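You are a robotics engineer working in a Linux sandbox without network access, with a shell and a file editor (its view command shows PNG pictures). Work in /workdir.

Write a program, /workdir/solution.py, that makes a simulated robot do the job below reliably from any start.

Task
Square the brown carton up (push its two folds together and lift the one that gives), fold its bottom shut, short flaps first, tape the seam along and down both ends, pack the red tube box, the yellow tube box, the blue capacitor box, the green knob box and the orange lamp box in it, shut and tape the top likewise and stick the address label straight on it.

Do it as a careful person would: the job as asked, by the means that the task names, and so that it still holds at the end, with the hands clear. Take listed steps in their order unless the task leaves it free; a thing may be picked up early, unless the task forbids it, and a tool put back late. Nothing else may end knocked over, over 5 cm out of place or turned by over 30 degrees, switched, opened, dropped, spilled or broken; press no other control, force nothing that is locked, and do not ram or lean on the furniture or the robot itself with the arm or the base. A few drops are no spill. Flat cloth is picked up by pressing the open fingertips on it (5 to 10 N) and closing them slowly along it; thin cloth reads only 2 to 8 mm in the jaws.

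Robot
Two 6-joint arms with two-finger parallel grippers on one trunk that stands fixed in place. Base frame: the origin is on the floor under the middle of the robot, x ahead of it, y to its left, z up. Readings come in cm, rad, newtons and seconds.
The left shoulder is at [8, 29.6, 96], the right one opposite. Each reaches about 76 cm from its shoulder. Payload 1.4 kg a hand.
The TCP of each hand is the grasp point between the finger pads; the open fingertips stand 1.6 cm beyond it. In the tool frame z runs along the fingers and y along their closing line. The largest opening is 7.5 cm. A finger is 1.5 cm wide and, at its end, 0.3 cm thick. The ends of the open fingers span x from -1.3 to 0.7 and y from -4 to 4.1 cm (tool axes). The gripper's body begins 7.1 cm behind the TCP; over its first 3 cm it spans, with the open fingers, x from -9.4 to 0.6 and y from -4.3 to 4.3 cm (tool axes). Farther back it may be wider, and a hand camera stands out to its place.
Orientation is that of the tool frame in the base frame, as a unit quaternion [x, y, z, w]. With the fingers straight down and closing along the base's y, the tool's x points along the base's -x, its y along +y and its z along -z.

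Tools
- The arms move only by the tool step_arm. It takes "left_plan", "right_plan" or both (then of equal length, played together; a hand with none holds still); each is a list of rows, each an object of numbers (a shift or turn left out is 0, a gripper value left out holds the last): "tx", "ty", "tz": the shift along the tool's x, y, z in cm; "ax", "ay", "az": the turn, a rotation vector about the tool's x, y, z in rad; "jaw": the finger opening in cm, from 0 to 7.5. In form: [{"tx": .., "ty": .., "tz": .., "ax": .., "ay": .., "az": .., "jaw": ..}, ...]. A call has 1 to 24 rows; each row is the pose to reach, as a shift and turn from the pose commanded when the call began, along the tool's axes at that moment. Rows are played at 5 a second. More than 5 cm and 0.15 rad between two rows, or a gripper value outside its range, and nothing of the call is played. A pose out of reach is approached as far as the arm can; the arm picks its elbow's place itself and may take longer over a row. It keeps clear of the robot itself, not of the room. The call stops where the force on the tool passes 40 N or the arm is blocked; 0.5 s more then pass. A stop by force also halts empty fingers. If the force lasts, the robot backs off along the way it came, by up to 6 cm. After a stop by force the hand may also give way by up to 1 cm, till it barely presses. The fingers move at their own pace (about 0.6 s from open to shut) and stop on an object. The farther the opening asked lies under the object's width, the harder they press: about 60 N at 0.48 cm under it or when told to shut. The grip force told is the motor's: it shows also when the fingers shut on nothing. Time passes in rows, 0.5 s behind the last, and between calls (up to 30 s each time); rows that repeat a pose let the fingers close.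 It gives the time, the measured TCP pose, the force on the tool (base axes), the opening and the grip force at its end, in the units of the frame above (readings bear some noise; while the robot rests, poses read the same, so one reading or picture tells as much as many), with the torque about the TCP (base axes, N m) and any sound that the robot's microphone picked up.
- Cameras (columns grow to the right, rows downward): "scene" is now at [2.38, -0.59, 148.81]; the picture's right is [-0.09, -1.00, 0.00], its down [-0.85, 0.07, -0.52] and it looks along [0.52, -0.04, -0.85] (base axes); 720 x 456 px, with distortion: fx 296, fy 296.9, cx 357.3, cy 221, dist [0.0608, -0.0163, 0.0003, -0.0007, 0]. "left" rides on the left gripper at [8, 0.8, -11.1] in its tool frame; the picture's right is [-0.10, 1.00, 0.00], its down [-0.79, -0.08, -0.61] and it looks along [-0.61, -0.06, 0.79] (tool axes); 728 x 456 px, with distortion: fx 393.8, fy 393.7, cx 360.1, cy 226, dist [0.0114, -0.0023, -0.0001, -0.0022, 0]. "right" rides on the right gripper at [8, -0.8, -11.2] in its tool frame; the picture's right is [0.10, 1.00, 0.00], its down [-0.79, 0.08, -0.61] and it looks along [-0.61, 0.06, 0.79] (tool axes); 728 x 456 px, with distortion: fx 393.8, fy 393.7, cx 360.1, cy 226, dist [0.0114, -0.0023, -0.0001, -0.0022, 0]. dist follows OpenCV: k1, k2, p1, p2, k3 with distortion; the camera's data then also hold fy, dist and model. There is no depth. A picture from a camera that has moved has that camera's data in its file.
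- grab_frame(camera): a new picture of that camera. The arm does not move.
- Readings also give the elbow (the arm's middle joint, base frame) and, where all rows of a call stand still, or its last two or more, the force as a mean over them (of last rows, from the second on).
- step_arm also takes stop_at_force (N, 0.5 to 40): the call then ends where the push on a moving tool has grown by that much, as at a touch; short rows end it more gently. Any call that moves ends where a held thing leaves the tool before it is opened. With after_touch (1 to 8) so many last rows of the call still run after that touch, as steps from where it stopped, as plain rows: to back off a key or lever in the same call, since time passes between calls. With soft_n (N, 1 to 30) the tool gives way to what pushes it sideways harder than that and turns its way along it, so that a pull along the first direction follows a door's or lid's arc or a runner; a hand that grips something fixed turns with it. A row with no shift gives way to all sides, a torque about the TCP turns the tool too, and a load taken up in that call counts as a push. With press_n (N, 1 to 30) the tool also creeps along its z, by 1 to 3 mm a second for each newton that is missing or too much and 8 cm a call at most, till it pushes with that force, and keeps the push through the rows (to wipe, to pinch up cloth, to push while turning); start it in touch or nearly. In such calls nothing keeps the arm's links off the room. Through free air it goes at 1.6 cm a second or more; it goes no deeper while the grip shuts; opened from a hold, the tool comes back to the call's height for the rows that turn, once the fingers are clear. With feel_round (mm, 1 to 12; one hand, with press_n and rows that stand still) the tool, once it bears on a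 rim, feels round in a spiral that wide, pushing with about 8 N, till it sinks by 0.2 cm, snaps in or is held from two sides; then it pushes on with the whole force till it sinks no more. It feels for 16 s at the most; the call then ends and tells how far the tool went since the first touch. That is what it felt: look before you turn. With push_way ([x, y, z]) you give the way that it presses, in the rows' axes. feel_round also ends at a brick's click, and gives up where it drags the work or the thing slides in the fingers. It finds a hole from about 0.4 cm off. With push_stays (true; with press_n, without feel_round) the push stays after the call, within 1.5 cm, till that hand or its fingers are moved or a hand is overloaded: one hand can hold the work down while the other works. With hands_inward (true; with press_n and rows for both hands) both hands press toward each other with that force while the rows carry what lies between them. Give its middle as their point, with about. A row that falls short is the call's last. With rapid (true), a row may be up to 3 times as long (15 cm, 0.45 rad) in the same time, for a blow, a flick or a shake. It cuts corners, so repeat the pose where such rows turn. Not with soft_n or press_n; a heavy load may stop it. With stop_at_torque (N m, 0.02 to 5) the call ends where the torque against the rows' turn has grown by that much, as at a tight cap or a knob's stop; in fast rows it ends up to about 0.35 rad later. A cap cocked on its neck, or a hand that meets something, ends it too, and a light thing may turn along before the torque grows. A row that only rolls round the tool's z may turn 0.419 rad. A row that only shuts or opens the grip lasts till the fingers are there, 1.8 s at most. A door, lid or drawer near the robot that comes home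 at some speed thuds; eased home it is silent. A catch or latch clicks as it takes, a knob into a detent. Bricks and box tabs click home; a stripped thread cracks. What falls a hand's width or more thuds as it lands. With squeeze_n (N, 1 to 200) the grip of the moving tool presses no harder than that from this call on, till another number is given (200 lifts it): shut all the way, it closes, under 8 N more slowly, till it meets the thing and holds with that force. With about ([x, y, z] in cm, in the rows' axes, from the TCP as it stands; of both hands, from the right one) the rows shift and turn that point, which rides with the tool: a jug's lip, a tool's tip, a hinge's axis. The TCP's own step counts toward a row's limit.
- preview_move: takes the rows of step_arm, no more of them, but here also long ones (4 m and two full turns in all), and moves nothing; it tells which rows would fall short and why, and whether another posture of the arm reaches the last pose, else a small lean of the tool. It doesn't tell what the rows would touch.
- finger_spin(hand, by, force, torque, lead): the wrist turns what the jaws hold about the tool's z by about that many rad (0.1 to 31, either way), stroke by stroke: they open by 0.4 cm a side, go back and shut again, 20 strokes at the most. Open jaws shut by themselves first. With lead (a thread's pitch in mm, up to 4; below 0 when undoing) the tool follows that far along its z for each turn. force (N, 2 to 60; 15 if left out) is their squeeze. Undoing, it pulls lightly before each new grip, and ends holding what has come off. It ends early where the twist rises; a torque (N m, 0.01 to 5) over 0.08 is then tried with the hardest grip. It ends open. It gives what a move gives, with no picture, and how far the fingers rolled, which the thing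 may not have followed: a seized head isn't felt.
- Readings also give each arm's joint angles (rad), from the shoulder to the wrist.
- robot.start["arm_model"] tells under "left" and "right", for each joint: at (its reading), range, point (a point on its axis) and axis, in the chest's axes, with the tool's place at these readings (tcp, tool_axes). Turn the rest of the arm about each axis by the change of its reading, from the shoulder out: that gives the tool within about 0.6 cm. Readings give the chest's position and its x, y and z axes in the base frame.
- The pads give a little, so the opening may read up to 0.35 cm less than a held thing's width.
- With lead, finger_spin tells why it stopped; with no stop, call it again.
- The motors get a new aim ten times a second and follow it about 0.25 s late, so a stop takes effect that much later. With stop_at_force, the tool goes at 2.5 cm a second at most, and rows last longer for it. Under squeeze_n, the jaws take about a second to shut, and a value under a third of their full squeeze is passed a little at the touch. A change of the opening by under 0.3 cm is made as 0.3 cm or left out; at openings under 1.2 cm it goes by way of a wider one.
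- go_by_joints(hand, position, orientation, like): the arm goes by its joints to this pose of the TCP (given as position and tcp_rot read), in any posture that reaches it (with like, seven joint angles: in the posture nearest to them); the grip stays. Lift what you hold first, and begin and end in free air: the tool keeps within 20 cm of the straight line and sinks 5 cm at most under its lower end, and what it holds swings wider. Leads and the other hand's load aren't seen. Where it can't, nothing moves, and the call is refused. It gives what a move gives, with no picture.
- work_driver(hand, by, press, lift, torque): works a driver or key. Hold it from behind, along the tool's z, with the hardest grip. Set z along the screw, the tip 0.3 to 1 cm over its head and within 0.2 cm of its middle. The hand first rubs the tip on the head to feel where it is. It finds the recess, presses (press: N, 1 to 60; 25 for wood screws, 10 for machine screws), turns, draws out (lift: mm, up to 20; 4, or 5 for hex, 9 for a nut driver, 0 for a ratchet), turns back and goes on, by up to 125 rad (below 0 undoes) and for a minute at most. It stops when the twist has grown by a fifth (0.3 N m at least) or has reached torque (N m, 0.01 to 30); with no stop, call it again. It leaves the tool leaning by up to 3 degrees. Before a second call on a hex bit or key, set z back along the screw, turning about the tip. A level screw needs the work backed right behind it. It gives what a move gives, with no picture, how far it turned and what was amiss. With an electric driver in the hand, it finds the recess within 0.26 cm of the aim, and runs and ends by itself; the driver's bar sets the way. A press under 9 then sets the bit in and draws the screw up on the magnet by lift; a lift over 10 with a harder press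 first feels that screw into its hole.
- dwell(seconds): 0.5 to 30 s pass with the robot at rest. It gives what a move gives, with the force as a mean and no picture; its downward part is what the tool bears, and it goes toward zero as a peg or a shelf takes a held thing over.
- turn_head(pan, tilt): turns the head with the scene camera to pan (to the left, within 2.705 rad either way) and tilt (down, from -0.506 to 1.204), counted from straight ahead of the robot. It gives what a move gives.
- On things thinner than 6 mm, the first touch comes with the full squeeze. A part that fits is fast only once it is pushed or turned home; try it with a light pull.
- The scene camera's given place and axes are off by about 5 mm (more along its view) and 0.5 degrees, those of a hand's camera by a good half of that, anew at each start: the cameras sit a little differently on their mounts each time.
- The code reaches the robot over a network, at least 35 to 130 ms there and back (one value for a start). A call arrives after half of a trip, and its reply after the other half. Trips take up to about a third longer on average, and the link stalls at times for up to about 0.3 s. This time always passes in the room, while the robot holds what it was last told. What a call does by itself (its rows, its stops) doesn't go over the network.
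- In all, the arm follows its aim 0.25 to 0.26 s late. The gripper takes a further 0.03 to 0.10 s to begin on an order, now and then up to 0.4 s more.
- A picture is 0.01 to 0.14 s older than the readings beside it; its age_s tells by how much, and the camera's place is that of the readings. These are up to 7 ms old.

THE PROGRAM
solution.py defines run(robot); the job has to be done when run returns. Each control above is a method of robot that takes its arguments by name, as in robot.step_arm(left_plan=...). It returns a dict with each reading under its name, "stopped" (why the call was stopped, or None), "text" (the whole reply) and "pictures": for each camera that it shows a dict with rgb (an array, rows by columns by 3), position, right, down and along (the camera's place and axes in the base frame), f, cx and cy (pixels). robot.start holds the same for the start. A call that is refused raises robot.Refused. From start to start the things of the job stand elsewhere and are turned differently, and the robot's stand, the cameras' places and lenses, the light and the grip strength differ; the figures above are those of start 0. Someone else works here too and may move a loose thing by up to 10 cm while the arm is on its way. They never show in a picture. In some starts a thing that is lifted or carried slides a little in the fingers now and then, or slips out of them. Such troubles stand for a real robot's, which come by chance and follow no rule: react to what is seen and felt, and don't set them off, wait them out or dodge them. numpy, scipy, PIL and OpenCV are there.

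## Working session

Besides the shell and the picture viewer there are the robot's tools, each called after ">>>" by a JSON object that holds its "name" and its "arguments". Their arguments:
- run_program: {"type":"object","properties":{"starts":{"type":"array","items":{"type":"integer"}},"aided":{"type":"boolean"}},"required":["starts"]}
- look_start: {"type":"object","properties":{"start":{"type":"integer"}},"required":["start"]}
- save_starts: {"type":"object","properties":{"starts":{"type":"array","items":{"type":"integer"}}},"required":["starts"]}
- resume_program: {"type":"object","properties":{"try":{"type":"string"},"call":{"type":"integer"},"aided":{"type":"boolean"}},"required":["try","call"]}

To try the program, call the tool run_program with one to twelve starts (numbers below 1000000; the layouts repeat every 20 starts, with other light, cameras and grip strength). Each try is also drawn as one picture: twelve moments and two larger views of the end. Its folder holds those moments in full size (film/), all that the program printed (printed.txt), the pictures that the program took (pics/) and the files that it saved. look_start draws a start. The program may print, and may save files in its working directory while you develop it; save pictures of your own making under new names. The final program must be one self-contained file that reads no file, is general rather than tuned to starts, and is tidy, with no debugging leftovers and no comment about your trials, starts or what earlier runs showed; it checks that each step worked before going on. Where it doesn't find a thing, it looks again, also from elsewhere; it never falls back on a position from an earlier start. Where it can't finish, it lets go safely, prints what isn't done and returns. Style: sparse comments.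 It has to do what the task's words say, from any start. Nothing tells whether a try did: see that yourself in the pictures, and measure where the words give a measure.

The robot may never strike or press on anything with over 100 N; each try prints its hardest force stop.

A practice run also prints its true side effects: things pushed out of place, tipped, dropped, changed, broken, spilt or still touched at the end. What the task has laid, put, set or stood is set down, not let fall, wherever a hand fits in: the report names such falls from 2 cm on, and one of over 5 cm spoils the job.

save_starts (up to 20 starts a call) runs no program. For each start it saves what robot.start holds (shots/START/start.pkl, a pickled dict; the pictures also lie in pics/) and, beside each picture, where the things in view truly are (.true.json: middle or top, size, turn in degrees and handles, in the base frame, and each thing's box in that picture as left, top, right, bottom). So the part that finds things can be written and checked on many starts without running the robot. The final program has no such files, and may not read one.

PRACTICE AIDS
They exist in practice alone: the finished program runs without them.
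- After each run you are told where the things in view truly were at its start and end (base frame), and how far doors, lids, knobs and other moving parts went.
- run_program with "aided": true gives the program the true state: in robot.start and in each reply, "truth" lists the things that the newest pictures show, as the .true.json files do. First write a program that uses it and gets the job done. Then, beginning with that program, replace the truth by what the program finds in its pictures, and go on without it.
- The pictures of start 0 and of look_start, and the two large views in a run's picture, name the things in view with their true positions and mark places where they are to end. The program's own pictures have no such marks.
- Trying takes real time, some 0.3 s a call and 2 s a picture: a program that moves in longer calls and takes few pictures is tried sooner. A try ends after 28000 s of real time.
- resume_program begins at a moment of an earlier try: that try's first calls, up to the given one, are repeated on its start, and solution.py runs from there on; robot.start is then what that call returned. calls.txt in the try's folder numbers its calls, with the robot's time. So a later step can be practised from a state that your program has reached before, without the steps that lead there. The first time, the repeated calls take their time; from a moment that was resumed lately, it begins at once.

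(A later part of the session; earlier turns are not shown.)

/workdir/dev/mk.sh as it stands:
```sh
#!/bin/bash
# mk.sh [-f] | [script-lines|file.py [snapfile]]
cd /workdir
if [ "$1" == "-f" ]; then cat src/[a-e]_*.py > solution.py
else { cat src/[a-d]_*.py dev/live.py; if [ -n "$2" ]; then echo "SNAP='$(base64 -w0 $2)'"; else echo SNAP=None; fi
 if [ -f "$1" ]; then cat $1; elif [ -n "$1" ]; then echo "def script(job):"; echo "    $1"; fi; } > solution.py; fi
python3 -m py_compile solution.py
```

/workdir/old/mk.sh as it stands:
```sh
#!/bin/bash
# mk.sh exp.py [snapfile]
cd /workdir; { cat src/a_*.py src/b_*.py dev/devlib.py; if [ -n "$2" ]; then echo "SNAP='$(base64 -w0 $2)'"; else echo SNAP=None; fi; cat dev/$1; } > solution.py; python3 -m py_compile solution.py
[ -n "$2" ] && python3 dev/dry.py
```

```bash
cd /workdir; sed -n 430,893p src/d_job.py | cut -c1-260 | head -c 29500
```

```text
        self.attempt(self.tumble, 'inverted', 4, 90, (0, 0))

    def stand_upright(self):
        self.attempt(self.tumble, 'lying', 0, -90, (0, -1.3))
        self.attempt(self.tumble, 'upright', 4, -90, (2.6, 2.5))

    # ---- boxes

    def box_grips(self, name, tilts):
        size = BOXES[name]
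        return [(rz(flip) @ vec(along, 0, 2.4 - size[2] / 2), rz(flip) @ ry(-tilt) @ DOWN)
                for tilt in tilts for along in (0, -size[0] / 5, size[0] / 5) for flip in (0, 180)]

    def room_to_grip(self, arm, name, pose, tilts):
        arm.width, width = min(BOXES[name][1] + 2.2, 7.5), arm.width
        rating = max(self.rate(arm, approach(compose(pose, grip)), [name, 'table']) for grip in self.box_grips(name, tilts))
        arm.width = width
        return rating

    def packable(self, arm, name, pose):
        """How well a box can be taken from this pose once the carton stands upright."""
        self.room['upright'] = Carton('upright', *self.bench, 0, 4).block
        rating = self.room_to_grip(arm, name, pose, PACKING_TILTS)
        del self.room['upright']
        return rating

    def arm_for(self, name, tilts):
        pose = self.poses[name]
        arm = max(self.arms, key=lambda a: min(self.room_to_grip(a, name, pose, tilts), 0.5) - 0.2 * a.sign * np.sign(pose[0][1] + 10))
        self.rest(self.right if arm is self.left else self.left)
        return arm

    def draw_out(self, name):
        """Draws a box by its top to where the fingers fit round it."""
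        body, (P, R, half) = self.body, self.room[name]
        others = [solid for k, solid in self.room.items() if k not in (name, 'table', 'platform')]

        def way(shift, G):
            P, R, half = self.room[name]
            behind = 0.4 * shift / np.abs(shift @ R / half).max()
            return [tip(P + half[2] * Z - behind + k * shift, G) for k in np.linspace(0, 1, 4 + int(np.linalg.norm(shift) * 1.5))]

        def poses(*option):
            path = way(*option)
            return [standoff(path[0]), raised(path[0], 4), *path[::6], path[-1]]
        body.jaws({arm: 0 for arm in self.arms})
        shifts = [length * rz(angle) @ X for angle in range(0, 360, 12) for length in (5, 8, 11, 14)]
        shifts = [s for s in shifts if all(apart((P + k * s, R, half), other) > 0.3 for k in (0.3, 0.65, 1) for other in others)]
        shifts.sort(key=lambda s: 0.03 * np.linalg.norm(s) - min(
            max(self.room_to_grip(arm, name, (P + k * s, R), ALL_TILTS[:4]) for arm in self.arms) for k in (0.8, 1)))
        for shift, arm in product(shifts, sorted(self.arms, key=lambda a: a.sign * P[1])):
            # Leaning fingertips hold well only along their closing line.
            angle = np.degrees(np.arctan2(shift[1], shift[0]))
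            grips = [rz(angle + skew + 90 * side) @ rx(side * lean) @ DOWN
                     for skew in (0, -15, 15) for lean in (25, 35, 45, 55, -25) for side in (1, -1)]
            grips += [arm.hand(swing, lean) for lean in (0, -10, 10) for swing in (0, 30, -30, 60, -60)]
            G = self.best(arm, grips, lambda G: poses(shift, G), [name, 'table'])
            if self.rate(arm, poses(shift, G), [name, 'table']) > 0:
                break
        else:
            raise Failed(f'the {name} box is out of reach')
        self.rest()
        body.travel(arm, standoff(way(shift, G)[0]))
        if not self.sight.spot(name, [self.sight.shoot(arm)], 3):
            raise Failed(f'the {name} box is not where it seemed to be')
        self.note(name)
        self.stroke({arm: way(shift, G)}, 5)
        self.search(name)

    def pick(self, arm, name, tilts):
        """Takes a box by its sides with the fingers leaning along it."""
        body, size = self.body, BOXES[name]
        opening = min(size[1] + 2.2, 7.5)
        body.jaws({arm: opening})
        grip = self.reach_for(arm, name, self.box_grips(name, tilts), opening)
        body.jaws({arm: 0}, squeeze_n=14)
        if not size[2] - 0.7 < arm.width < size[1] + 0.5:
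            body.jaws({arm: opening})
            raise Failed(f'the fingers missed the {name} box')
        P, R = inverse(grip)
        arm.held = np.array([[*(P + R[:, 0] * x), 3] for x in np.linspace(-1, 1, 3) * (size[0] / 2 - 1.5)])
        arm.cargo = name, compose((0 * Z, rz(0 if grip[1][0, 0] < 0 else 180)), grip)
        del self.room[name]
        P, R = arm.target
        ways = [[(P + aside * k + up * Z, R) for k, up in ((0.4, 1), (1, 2), (1, 4), (1, 7))]
                for aside in [0 * X] + [2.5 * rz(a) @ X for a in range(0, 360, 45)]]
        body.track([{arm: (pose, None)} for pose in self.best(arm, ways, lambda way: way[1:], ['table']) for _ in range(2)])

    def release(self, arm, by):
        if arm.width < 0.8:
            raise Failed(f'the {arm.cargo[0]} box slipped out')
        self.body.jaws({arm: min(arm.width + by, 7.5)})
        self.drop_cargo(arm)

    def on_table(self, solid):
        (x, y, _), R, half = solid
        (near, left, right), (dx, dy, _) = self.edges, np.abs(R) @ half
        return x - dx > near + 1 and right + 1 < y - dy and y + dy < left - 0.5

    def free_spot(self, arm, name, grip, zones):
        """A place for a box well out of the way, with room for the fingers beside it and beside its neighbours."""
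        half, corridor = BOXES[name] / 2, self.corridor()
        others = zones + [(P, R, h + vec(0.7, 2.7, 0) * (k in BOXES) + 2 * (k == 'gun'))
                          for k, (P, R, h) in self.room.items() if k not in ('table', 'platform')]
        spots = []
        for x in np.arange(22, 64, 1.5):
            for y in -arm.sign * np.arange(12, 58, 1.5):
                for spot in (block(x, y, yaw, *half[:2], 2 * half[2]) for yaw in (0, 90, 45, 135)):
                    if self.on_table(spot) and all(apart(spot, other) > 0.5 for other in others):
                        spots.append((min(apart(spot, corridor), 1) + 0.03 * abs(y) - 0.02 * x, *spot[:2]))
        spots.sort(key=lambda s: -s[0])
        arm.width, width = min(arm.width + 2.2, 7.5), arm.width
        most, best = -np.inf, None
        for merit, P, R in spots:
            for pose in ((P, R @ rz(flip)) for flip in (0, 180) if merit > most):
                rating = self.rate(arm, approach(compose(pose, grip)) + [raised(compose(pose, grip), 8)], ['table'])
                if rating > 0.2 and (worth := merit + 2 * min(rating, self.packable(arm, name, pose), 0.8) - 1.6) > most:
                    most, best = worth, pose
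        arm.width = width
        if not best:
            raise Failed(f'no place to put the {name} box aside')
        return best

    def set_down(self, arm, zones):
        body, (name, grip) = self.body, arm.cargo
        self.catch_up(self.sight.shoot())
        pose = self.free_spot(arm, name, grip, zones)
        body.travel(arm, raised(compose(pose, grip), 7))
        body.move(arm, raised(compose(pose, grip), 2), speed=1.2)
        body.settle(arm)
        body.move(arm, compose(pose, grip), speed=0.5)
        self.release(arm, 2)
        body.shift(arm, 8 * Z)
        self.note(name, pose)
        self.intrusions[name] = min(apart(self.room[name], self.corridor()) - 1, 0)

    def put_aside(self, name, zones):
        for _ in range(3):
            arm = self.arm_for(name, ALL_TILTS)
            if self.room_to_grip(arm, name, self.poses[name], ALL_TILTS) > -0.2:
                break
            self.draw_out(name)
        self.pick(arm, name, ALL_TILTS)
        self.set_down(arm, zones)

    def stage(self):
        """Where the carton is turned."""
        return block(self.bench[0], self.bench[1] + 1, 0, 16.5, 17)

    def corridor(self):
        """Where the hands come low when they roll the carton over."""
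        return block(self.bench[0] + 3, self.bench[1] + 2, 0, 8.5, 37.5)

    def make_room(self, more=()):
        zones = [self.stage(), *more]
        for name in sorted(self.unpacked, key=lambda n: -abs(self.poses[n][0][1])):
            box = self.room[name]
            if min(apart(box, zone) for zone in zones) < -0.3 or apart(box, self.corridor()) < self.intrusions.get(name, 0):
                self.attempt(self.put_aside, name, zones)
        self.rest()

    def fetch_far_boxes(self):
        """Fetches the boxes that the upright carton would cut off."""
        for name in self.unpacked:
            if name not in self.intrusions and max(self.packable(arm, name, self.poses[name]) for arm in self.arms) < 0:
                self.attempt(self.put_aside, name, [self.stage(), block(self.carton.x, self.carton.y - 31, 0, 7, 9)])
        self.rest()

    def pack_box(self, name):
        if max(self.packable(arm, name, self.poses[name]) for arm in self.arms) < -0.3:
            self.put_aside(name, [self.stage()])
        body, c, arm, size = self.body, self.carton, self.arm_for(name, PACKING_TILTS), BOXES[name]
        self.pick(arm, name, PACKING_TILTS)
        ((along, _, up), G), piles = arm.cargo[1], self.piles[arm]
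        lane = int(piles[1] < piles[0] - 0.5)
        y = min(1 + 0.165 * np.degrees(np.arcsin(G[0, 2])), 11.1 - size[0] / 2 + along)
        R = rz(c.yaw + arm.sign * 90) @ G
        P = vec(c.x, c.y, FLOOR + piles[lane] + size[2] / 2 + up) + rz(c.yaw) @ vec(LANES[lane], arm.sign * y, 0)
        above, inside = (vec(P[0], P[1], 100), ry(-20) @ R), (vec(P[0], P[1], 90), R)
        body.travel(arm, above)
        body.move(arm, inside, speed=1.2)
        body.settle(arm)
        body.move(arm, (P + 2 * Z, R), speed=1.2)
        body.move(arm, (P, R), speed=0.5)
        height = size[2] if arm.width > size[1] - 0.6 else size[1]
        self.release(arm, 1)
        piles[lane] += height
        self.unpacked.remove(name)
        body.move(arm, inside, above, speed=1.5)

    def pack(self):
        while self.unpacked:
            self.attempt(lambda name: name in self.unpacked and self.pack_box(name), self.unpacked[0])
        self.look()

    # ---- flaps

    def bend_short_flaps(self):
        """Creases both short flaps inward, far enough that they stay low."""
        self.bring(*self.bench, 0, 3, 6)
        body, c = self.body, self.carton
        angles = [130 if not any(piles) else 125 if max(piles) < 5.5 else 102 for piles in map(self.piles.get, self.arms[::-1])]

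        def hand(arm, a, out):
            s, k = np.sin(np.radians(a)), np.cos(np.radians(a))
            return c.at(vec(0, -arm.sign * (LONG - 0.1 - 6.5 * s + (0.4 + out) * k), 6.5 * k + (0.4 + out) * s - 0.35),
                        ry(-5) @ rx(arm.sign * np.interp(a, [0, 90], [60, 35])) @ rz(arm.sign * 90) @ DOWN)

        def hands(a, out=0):
            return {arm: (hand(arm, min(a, most), out), None) for arm, most in zip(self.arms, angles)}
        for arm, (pose, _) in hands(0, 4).items():
            body.travel(arm, pose, jaw=0)
        body.track([hands(a) for a in steps(-25, max(angles), 25)])
        body.wait(12)
        body.track([hands(a) for a in steps(max(angles), 65, 8)] + [hands(65, out) for out in steps(0, 7, 4)])
        self.place(replace(c, flaps=2))
        if self.shows(self.look(), c):
            self.place(replace(self.carton, flaps=4))
            raise Failed('the short flaps still stand')

    def ramp(self, side, angle, up=0, y=5.8, force=0):
        """The left hand's belly on the edge of the near (+1) or far (-1) long flap, which it folds by bearing down."""
        arm = self.left
        R = (arm.hand(85, np.interp(angle, [10, 50, 90], [42, 58, 72]), -90) if side > 0
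             else arm.hand(90, 70, np.interp(angle, [20, 60], [62, 72])))
        edge = R @ vec(-7.8, -2.1 * np.sign(R[2, 1]), -7.1)
        a = np.radians(angle)
        slope = min(np.arctan2(edge[2], side * edge[0]), np.pi / 2 - a)
        point = vec(side * (FLAP * np.sin(a) - SHORT - 3.2 * np.cos(slope)), y, FLAP * np.cos(a) + 0.2 + up - 3.2 * np.sin(slope))
        way = vec(side * np.sin(slope) * np.interp(angle, [20, 50], [1, 0.3]), 0, -np.cos(slope))
        return self.carton.push(point, R, force * 4.4 / np.sin(slope + max(a, 0.175)) * way)

    def fold(self, side, *angles):
        """Folds a long flap through these angles, bearing down harder where it lags."""
        body, arm = self.body, self.left

        def lag():
            P, R = arm.target
            return arm.tip[2] - P[2] - TIP * R[2, 2]
        for first, last in zip(angles, angles[1:]):
            body.track([{arm: self.ramp(side, a, force=min(1.3, 0.3 + a / 14))} for a in steps(first, last, (last - first) // 4)])
            for force in (1.7, 2.1, 2.5):
                if lag() > 0.7:
                    body.track([{arm: self.ramp(side, last, force=force)}] * 3)
        if lag() > 1.6:
            raise Failed('a long flap does not fold')

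    def shut(self):
        """Folds the long flaps over the short ones and leaves the left hand on the seam."""
        self.bring(*self.aslant, 2.5, 5)
        body, c, left, right = self.body, self.carton, self.left, self.right
        R = ry(-5) @ rx(42) @ rz(-90) @ DOWN
        body.travel(left, self.ramp(-1, 0, 4, y=16)[0], jaw=0)
        body.travel(right, c.at(vec(-2.5, -6, 10), R), jaw=0)
        body.move(right, c.at(vec(-3, 6.5, 7), R))
        body.track([{right: c.push(vec(-3, 6.5, z), R, -np.interp(z, [-0.8, 3], [3.5, 0]) * Z)} for z in steps(7, -0.8, 10)])
        body.move(left, self.ramp(-1, 0, 3)[0], self.ramp(-1, 0, 0.3)[0], speed=1.2)
        self.fold(-1, 0, 32, 52)
        body.move(right, c.at(vec(-3.5, 6.5, 2.5), R), c.at(vec(-3.5, -15, 4), ry(-8) @ R))
        self.fold(-1, 52, 90)
        R = right.hand(70, 50)
        body.move(right, c.at(vec(3, -6, 4), R))
        body.track([{right: c.push(vec(3, -6, z), R, -np.interp(z, [0.4, 2], [10, 0]) * Z)} for z in steps(4, 0.4, 7)])
        if abs(right.tip[2] - c.frame[0][2] - 0.3) > 1.5:
            raise Failed('the far flap is not under the finger')
        body.move(left, self.ramp(-1, 90, 3)[0], self.ramp(-1, 90, 5, y=16)[0])
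        body.travel(left, self.ramp(1, 0, 3, y=16)[0])
        body.move(left, self.ramp(1, 0, 3)[0], self.ramp(1, 0, 0.3)[0], speed=1.2)
        self.fold(1, 0, 32, 52, 90)
        self.hold()
        body.shift(right, vec(0, -5, 6), speed=1.2)
        self.place(replace(c, flaps=0))
        if left.tip[2] > c.frame[0][2] + 1.8:
            raise Failed('the long flaps do not shut')
        self.look()

    def hold(self):
        self.body.press({self.left: -13 * Z}, at=vec(-3.5, 0, -1.5))
        self.left.busy = True

    def hold_again(self):
        self.body.travel(self.left, self.ramp(1, 90, 6, y=12)[0], jaw=0)
        self.body.move(self.left, self.ramp(1, 90, 2)[0], self.ramp(1, 90)[0], speed=1.2)
        self.hold()

    def let_go(self):
        self.left.busy = False
        self.body.press({self.left: 0 * Z}, 3, at=vec(-3.5, 0, -1.5))
        self.body.shift(self.left, rz(self.carton.yaw) @ vec(0, 3, 4))

    # ---- tape

    def take_gun(self, grip):
        body, arm = self.body, self.right
        body.jaws({arm: 4.6})
        self.reach_for(arm, 'gun', [grip], 4.6)
        self.gun_home = self.gun_home or self.poses['gun']
        body.jaws({arm: 0}, squeeze_n=200)
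        if not 1.5 < arm.width < 2.7:
            body.jaws({arm: 4.6})
            raise Failed('the fingers missed the tape gun')
        del self.room['gun'], self.room['roller']
        self.hold_gun(grip)
        body.shift(arm, 8 * Z, speed=1.2)

    @property
    def grip(self):
        return self.right.cargo[1]

    def hold_gun(self, grip):
        P, R = inverse(grip)
        self.right.cargo = 'gun', grip
        self.right.weight = 4 * Z, P + R @ GUN_WEIGHT
        self.right.held = np.c_[P + GUN_BALLS[:, :3] @ R.T, GUN_BALLS[:, 3]]

    def check_gun(self):
        if self.right.width < 1.5:
            raise Failed('the tape gun slipped out')
        if self.grip[1][0, 0] > 0:
            self.hold_gun(self.sight.gun_grip(self.right, self.grip))

    def lay_gun(self, gun):
        body, arm = self.body, self.right
        body.travel(arm, raised(compose(gun, self.grip), 8))
        self.check_gun()
        pose = compose(gun, self.grip)
        body.move(arm, raised(pose, 1.5), speed=1.2)
        body.settle(arm)
        body.move(arm, pose, speed=0.5)
        self.drop_cargo(arm)
        body.move(arm, pose)
        body.jaws({arm: 4.6})
        body.shift(arm, 8 * Z)
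        self.note('gun', gun)

    def park_gun(self):
        """Lays the gun beside the bench, turned so that the hand can take it for taping."""
        x, y = self.bench
        others = [self.corridor(), block(x + 2.5, y - 35, 0, 5.5, 7), *(self.room[k] for k in ('card', *self.unpacked))]
        spots = [(vec(a, b, TABLE + THINGS['gun'][1]), rz(yaw)) for a in range(46, 62)
                 for b in np.arange(self.edges[2] + 5, -36, 1.5) for yaw in (55, 65, 75)]

        def merit(spot):
            balls = [(P, np.eye(3), vec(r, r, r) * 0.9) for P, r in zip(placed(spot, GUN_BALLS[:, :3]), GUN_BALLS[:, 3])]
            reach = min(self.right.solve(*pose)[1] for grip in (TURNING_GRIP, TAPING_GRIP) for pose in approach(compose(spot, grip)))
            return (min(2, *(apart(ball, other) for ball in balls for other in others)) + 15 * min(reach, 0.15)
                    - 0.03 * np.linalg.norm(spot[0][:2] - (52, -43)) - 0.01 * abs(heading(spot[1]) - 65))
        self.gun_spot = max(spots, key=merit)
        self.take_gun(TURNING_GRIP)
        self.lay_gun(self.gun_spot)

    def return_gun(self):
        self.take_gun(TURNING_GRIP)
        self.lay_gun(self.gun_home)
        if np.linalg.norm(self.search('gun')[0] - self.gun_home[0]) > 2.5:
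            raise Failed('the tape gun is not back in its place')

    def gun_at(self, y, z, tilt, ahead=0, up=0):
        """The right hand's pose and force with the roller at (y, z) in the seam's plane."""
        R = rx(-tilt) @ np.column_stack([-Z, -Y, -X])
        gun = compose(self.carton.frame, (vec(0, y, z + 0.2) - R @ ROLLER, R))
        return compose(gun, self.grip), rz(self.carton.yaw) @ vec(0, ahead, up)

    def roll(self, *legs):
        """Moves the roller on to each (y, z, tilt, push ahead, push up) in so many rows; tells whether tape was heard."""
        points = [self.roller]
        for *point, rows in legs:
            points += steps(points[-1], point, rows)
        self.body.heard, self.roller = '', points[-1]
        self.body.track([{self.right: self.gun_at(*p)} for p in points[1:]], at=placed(inverse(self.grip), ROLLER))
        return 'rip' in self.body.heard

    def strip(self):
        """Tape from halfway up the right end, over the edge and past the middle of the seam, which the left hand holds."""
        body, arm, wall = self.body, self.right, -LONG - 1.2
        if not self.left.busy:
            self.hold_again()
        self.take_gun(TAPING_GRIP)
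        body.travel(arm, self.gun_at(wall - 5, -4, 0)[0])
        self.check_gun()
        self.roller = wall - 1.5, -4.8, 5, 0, 0
        body.move(arm, self.gun_at(*self.roller)[0], speed=1)
        body.settle(arm)
        if not self.roll((wall, -4.8, 5, 0, 0, 4), (wall, -4.8, 5, 7.5, 0, 6), (wall, -1.5, 5, 6.5, 0.7, 8)):
            raise Failed('the tape does not take on the end')
        # The tape bridges the edge only if the roller comes down again within about 3 cm of it.
        self.roll((wall, -1, 5, 1, 0, 4), (wall, 2.3, 5, 0, 0, 5), (-10.1, 2.2, 10, 0, 0, 5),
                  (-10.1, 1.2, 10, 0, -2, 3), (-10.1, 1.2, 10, 0, -8.5, 4))
        if placed(compose(arm.pose(), inverse(self.grip)), ROLLER)[2] < self.carton.frame[0][2]:
            raise Failed('the roller did not get over the edge')
        if not self.roll((-8.6, 1.2, 12, 1.3, -8.5, 3), (0, 1.2, 15, 1.3, -8.5, 14)):
            raise Failed('the tape does not take on the seam')
        self.let_go()
        self.rest(self.left)
        self.roll((3.5, 1.2, 15, 1.3, -8.5, 6), (3.5, 1.2, 15, 0, 0, 4), (3.5, 4, 10, 0, 0, 3), (-10, 12, 0, 0, 0, 8))
        self.lay_gun(self.gun_spot)
        if not self.look().taped(self.carton, range(-11, 1)).all():
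            raise Failed('the tape has a gap')

    def seal(self):
        """Shuts the flaps and tapes the seam from both ends."""
        self.attempt(self.bend_short_flaps)
        self.attempt(self.shut)
        self.attempt(self.strip)
        aim = (*self.bench, 0) if self.carton.stance == 'inverted' else self.aslant
        self.turn_round(aim[2])
        self.bring(*aim, 3, 6)
        self.attempt(self.strip)

    # ---- label

    def stick_label(self):
        body, left, right = self.body, self.left, self.right
        self.look()
        c, x = self.carton, LABEL_PLACE
        self.reach_for(left, 'label', [LABEL_GRIP], 3.5)
        body.jaws({left: 0}, squeeze_n=200)
        for by, speed in (((0, 0, 2), 0.4), ((-1, 0, 3), 0.5), ((-3, 0, 4), 0.7), ((-6, 0, 4), 1)):
            body.shift(left, self.poses['label'][1] @ by, speed=speed)
        del self.room['label']

        def held(angle, up=0, back=0):
            a = np.radians(angle)
            return c.at(vec(x, 9.4 * np.cos(a) - 5.7 + back, 9.4 * np.sin(a) + up), rz(-90) @ LABEL_GRIP[1])
        left.held = np.array([[0, -1, 6, 4], [0, -2, 9, 4]])
        body.travel(left, held(37, 5))
        left.held = left.held[:0]
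        body.move(left, held(37, 1), speed=1)
        body.settle(left)
        body.move(left, *(held(angle) for angle in (37, 30, 20, 10, 5)), speed=0.45)
        G = right.hand(70, 30)
        body.travel(right, c.at(vec(x, -4.3, 4), G), jaw=0)
        body.move(right, c.at(vec(x, -4.3, 0.3), G), speed=0.8)
        body.press({right: -8 * Z})
        body.move(left, held(5, 0.7), jaws={left: 1.5})
        body.move(left, held(5, 0.7, 4), speed=0.5)
        body.move(left, held(10, 4, 5), speed=1.5)
        H = self.flank(left, [c], -2.5)
        body.travel(left, c.at(vec(-2, LONG + 4, 1.5), H), jaw=6)
        body.move(left, c.at(vec(-2, LONG + 2, -2.5), H), c.at(vec(-2, LONG + 0.2, -2.5), H), speed=1)
        for lane in (x, x - 2.4, x + 2.4):
            body.move(right, raised(right.target, 1.5), c.at(vec(lane, -5, 1.8), G))
            body.move(right, c.at(vec(lane, -5, 0.3), G), speed=0.8)
            body.press({right: -6 * Z, left: rz(c.yaw) @ (-2 * Y)}, 3)
            body.track([{right: c.push(vec(lane, y, 0.3), G, vec(0, 2, -6))} for y in steps(-5, 5.6, 12)])
            body.press({right: 0 * Z, left: 0 * Z}, 3)
        body.shift(left, rz(c.yaw) @ (3 * Y))
        body.glide({arm: raised(arm.target, 5) for arm in self.arms})
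        view = self.look()
        (_, R), score = view.fit(THINGS['label'][0], compose(self.carton.frame, (vec(x, 0, 0.2), rz(90))), 4, 30)
        if score < 0.4 or abs(wrap(heading(R) - self.carton.yaw - 90, 180)) > 5:
            raise Failed('the label is not straight on the carton')

    def steps(self):
        return [('look over the table', self.survey),
                ('lay the tape gun ready', lambda: self.attempt(self.park_gun)),
                ('square the carton up', self.square_up),
                ('turn it bottom up', self.turn_bottom_up),
                ('shut and tape its bottom', self.seal),
                ('stand it upright', self.stand_upright),
                ('pack the boxes', self.pack),
                ('shut and tape its top', self.seal),
                ('put the tape gun back', lambda: self.attempt(self.return_gun)),
                ('stick the label on', self.stick_label)]
```

```bash
cd /workdir; cat dev/x3.py; cat dev/live.py; dev/mk.sh dev/x3.py
```

```text
def end_pic(job, r, *a):
    c = job.carton; R = rz(c.yaw) @ job.right.hand(90 - c.yaw * 0.5, 35)
    try:
        job.body.travel(job.right, (placed(c.frame, vec(0, -LONG, -2.5)) - 12 * R[:, 2], R)); pic('right'); job.rest()
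    except Failed as e: log('no end pic', e)
wrap_method(Job, 'strip', end_pic)


# ---- dev harness
import pickle, builtins, base64, traceback, io, time, sys
np.set_printoptions(precision=1, suppress=True, linewidth=170)
_log = open('log.txt', 'w')
def log(*a):
    builtins.print(*a, file=_log, flush=True)
def print(*a):
    log('#%d PRINT' % SPY.n, *a); builtins.print(*a)
NAMES = {'gun': 'red tape gun', 'label': 'address label', 'red': 'red tube box', 'yellow': 'yellow tube box', 'blue': 'blue capacitor box', 'green': 'green knob box', 'orange': 'orange lamp box', 'carton': 'brown carton'}
SKIP = ('drive', 'track', 'glide', 'move', 'shift', 'travel', '<listcomp>', '<dictcomp>', '<genexpr>', '<lambda>', 'press', 'jaws', 'f', 'w', 'attempt', 'where', 'run', 'settle', 'wait')
def where():
    st = [x for x in traceback.extract_stack() if x.name in globals().get('KNOWN', ()) and x.name not in SKIP]
    return '/'.join(x.name for x in st[-3:]) + ':%d' % st[-1].lineno if st else ''
KNOWN = set(dir(Job)) | set(dir(Body)) | set(dir(Sight))
_calls = open('where.txt', 'w')
class Spy:
    def __init__(s, robot, n=0):
        s.r, s.n, s.start, s.Refused = robot, n, robot.start, robot.Refused
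        s.truth = {}; s.seen = {}; s.last = robot.start; s.eat(robot.start); s.body = None; s.heard = ''
    def eat(s, r):
        t = r.get('truth')
        if t:
            t = t['things'] if isinstance(t, dict) else t
            s.seen = {x['name']: x for x in t}; s.truth.update(s.seen)
    def __getattr__(s, k):
        if k.startswith('__'): raise AttributeError(k)
        def f(**kw):
            r = getattr(s.r, k)(**kw); s.n += 1; s.eat(r); w = where(); r0 = r
            if 'time_s' in r: s.last = r
            if r.get('stopped'): log('#%d STOP' % s.n, w, r['stopped'], '|', np.array(r['left_contact_force']), np.array(r['right_contact_force']))
            h = ' '.join(l for l in r.get('text', '').split('\n') if l.startswith('heard'))
            if h and 'roll' not in w: log('#%d' % s.n, w, h[:100])
            b = s.body
            if b:
                o = ''
                for a in b.arms:
                    a.read(s.last); P1, R1 = a.target
                    o += ' %s %s e%s f%s w%.2f' % (a.side[0].upper(), a.tip, a.tip - P1 - TIP * R1[:, 2], a.force.round(), a.width)
                builtins.print(s.n, '%.0f' % s.last['time_s'], w, o, file=_calls, flush=True)
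                if k == 'grab_frame':
                    p = r['pictures'][kw['camera']]
                    pickle.dump((p, r.get('truth'), {a.side: (a.q, (a.offset, a.bias), a.width) for a in b.arms}, state(False)), open('p%03d_%s.pkl' % (s.n, kw['camera']), 'wb'))
            return r
        return f
class P_(pickle.Pickler):
    def persistent_id(s, o):
        if isinstance(o, Spy): return 'spy'
        if isinstance(o, type) and globals().get(o.__name__) is o and o.__module__ == Job.__module__: return o.__name__
class U_(pickle.Unpickler):
    def persistent_load(s, k): return SPY if k == 'spy' else globals()[k]
def state(_=None):
    f = io.BytesIO(); P_(f, 2).dump(JOB); return f.getvalue()
def angles():
    return ' '.join('%s=%.0f' % (''.join(w[0] for w in n.split()[2:]), x['now']) for n, x in sorted(SPY.seen.items()) if 'now' in x and 'carton' in n)
def true_carton(g):
    t = SPY.seen; c = t.get('brown carton'); i = t.get('brown carton inside')
    if not c: return ''
    yaw = g.yaw + wrap(c['yaw'] + 90 - g.yaw, 180); p = np.array(c['centre'])
    if g.stance == 'lying':
        a = t.get('brown carton left wall', t.get('brown carton back wall'))
        if a: yaw = g.yaw + wrap(np.degrees(np.arctan2(a['axis'][1], a['axis'][0])) - g.yaw, 180)
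    elif g.stance != 'flat':
        n = rz(c['yaw'] + 90) @ X; p = np.array(i['top']) if i else p + 8.6 * n * np.sign(n @ (g.middle - p))
    return 'err %s z %.1f tilt %s' % (vec(g.x - p[0], g.y - p[1], g.yaw - yaw), p[2], c['tilt'])
def wrap_method(cls, name, after=None, before=None):
    old = getattr(cls, name)
    def w(self, *a, **k):
        if before: before(self, *a)
        r = old(self, *a, **k)
        if after: after(self, r, *a)
        return r
    setattr(cls, name, w)
def on_carton(s, r, view, g, *a):
    if g.stance == 'flat' and g.angle > 2 and r[1] < 0.66: return
    c = r[0]; log('#%d   carton' % SPY.n, c.stance, c.flaps if c.stance != 'flat' else c.angle, vec(c.x, c.y, c.yaw), 'moved', vec(c.x - g.x, c.y - g.y, c.yaw - g.yaw), '%.2f' % r[1], true_carton(c), angles())
def on_measure(s, r, name, view, reach=None):
    t = SPY.seen.get(NAMES.get(name)) or SPY.truth.get(NAMES.get(name)); (P, R), sc = r; e = ''
    if t and name != 'carton':
        yaw = t['yaw'] + (0 if name == 'gun' else 90); T = np.array(t['centre']) + (rz(yaw) @ vec(3.8, 1.05, 0) if name == 'gun' else 0)
        e = np.r_[P - T, wrap(heading(R) - yaw, 360 if name == 'gun' else 180)]
    if view.arm or not reach and (sc < THINGS[name][3] + 0.1 or len(e) and np.abs(e[:3]).max() > 1):
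        log('#%d   %s' % (SPY.n, name), view.camera.name, np.r_[P[:2], heading(R)], '%.2f' % sc, 'err', e, 'tilt', t and t.get('tilt'))
def on_grip(s, r, arm, grip):
    g, sc = r, float(r is not grip); t = SPY.seen.get('red tape gun'); e = ''
    if t:
        P, Q = compose(arm.pose(), inverse(g)); e = 'err %s %s' % (Q.T @ (P + Q @ vec(-3.8, -1.05, 0) - t['centre']), Q.T @ (np.array(t['handles'][0]) - P))
    log('#%d   grip' % SPY.n, g[0], 'turn', np.degrees(rotvec(g[1] @ grip[1].T)), '%.2f' % sc, e, 'w %.2f' % arm.width)
wrap_method(Sight, 'carton', on_carton); wrap_method(Sight, 'measure', on_measure); wrap_method(Sight, 'gun_grip', on_grip)
def on_roll(job, r, *legs):
    P = placed(inverse(job.carton.frame), compose(compose(job.right.pose(), inverse(job.grip)), (ROLLER, DOWN))[0]) - 0.2 * Z
    log('#%d   roller' % SPY.n, P, 'aim', np.array(legs[-1][:2]), 'f', (job.right.force @ rz(job.carton.yaw)).round(), job.body.heard.replace('heard: ', ' '))
wrap_method(Job, 'roll', on_roll)
def marker(name):
    def before(job, *a):
        log('#%d t=%.0f %s' % (SPY.n, SPY.last['time_s'], name), *[x if isinstance(x, str) else np.round(x, 1) for x in a if isinstance(x, (str, int, float))])
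        if name in SNAPS: pickle.dump((SPY.n, SPY.truth, state()), open('snap_%03d_%s.pkl' % (SPY.n, name), 'wb'))
    wrap_method(Job, name, before=before)
SNAPS = 'park_gun square_up turn_bottom_up seal shut strip turn_round stand_upright pack pack_box return_gun stick_label'.split()
for _n in SNAPS + 'push_folds put_aside draw_out stroke slide spin tumble bend_short_flaps recover search'.split():
    if hasattr(Job, _n): marker(_n)
def pic(cam='scene'):
    SPY.grab_frame(camera=cam); log('#%d pic' % SPY.n, cam, angles())
def run(robot):
    global SPY, JOB
    SPY = Spy(robot); t0 = time.time()
    if SNAP:
        SPY.n, truth, st = pickle.loads(base64.b64decode(SNAP)); SPY.truth = {**truth, **SPY.truth}; JOB = U_(io.BytesIO(st)).load()
    else:
        body = Body(SPY); JOB = Job(body, Sight(body))
    SPY.body = JOB.body
    try:
        script(JOB)
        print('Done.')
    except (Failed, robot.Refused) as trouble:
        print('Stopped:', trouble); log(' | '.join('%s:%d' % (x.name, x.lineno) for x in traceback.extract_tb(trouble.__traceback__) if x.name not in SKIP))
        pic()
        if GIVE_UP: JOB.give_up()
    except Exception:
        log(traceback.format_exc()); builtins.print('EXC')
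    log('END #%d t=%.0f real %.0f' % (SPY.n, SPY.last['time_s'], time.time() - t0))
GIVE_UP = False
def script(job, first=0, last=99):
    for what, step in job.steps()[first:last]: step()
whole = script
def diag(tag, cam='scene'):
    b = JOB.body; SPY.grab_frame(camera=cam); o = ''
    for a in b.arms:
        P1, R1 = a.target; o += ' %s e%s f%s' % (a.side[0].upper(), a.tip - P1 - TIP * R1[:, 2], a.force.round())
    log('#%d' % SPY.n, tag, o, true_carton(JOB.carton), angles())
```

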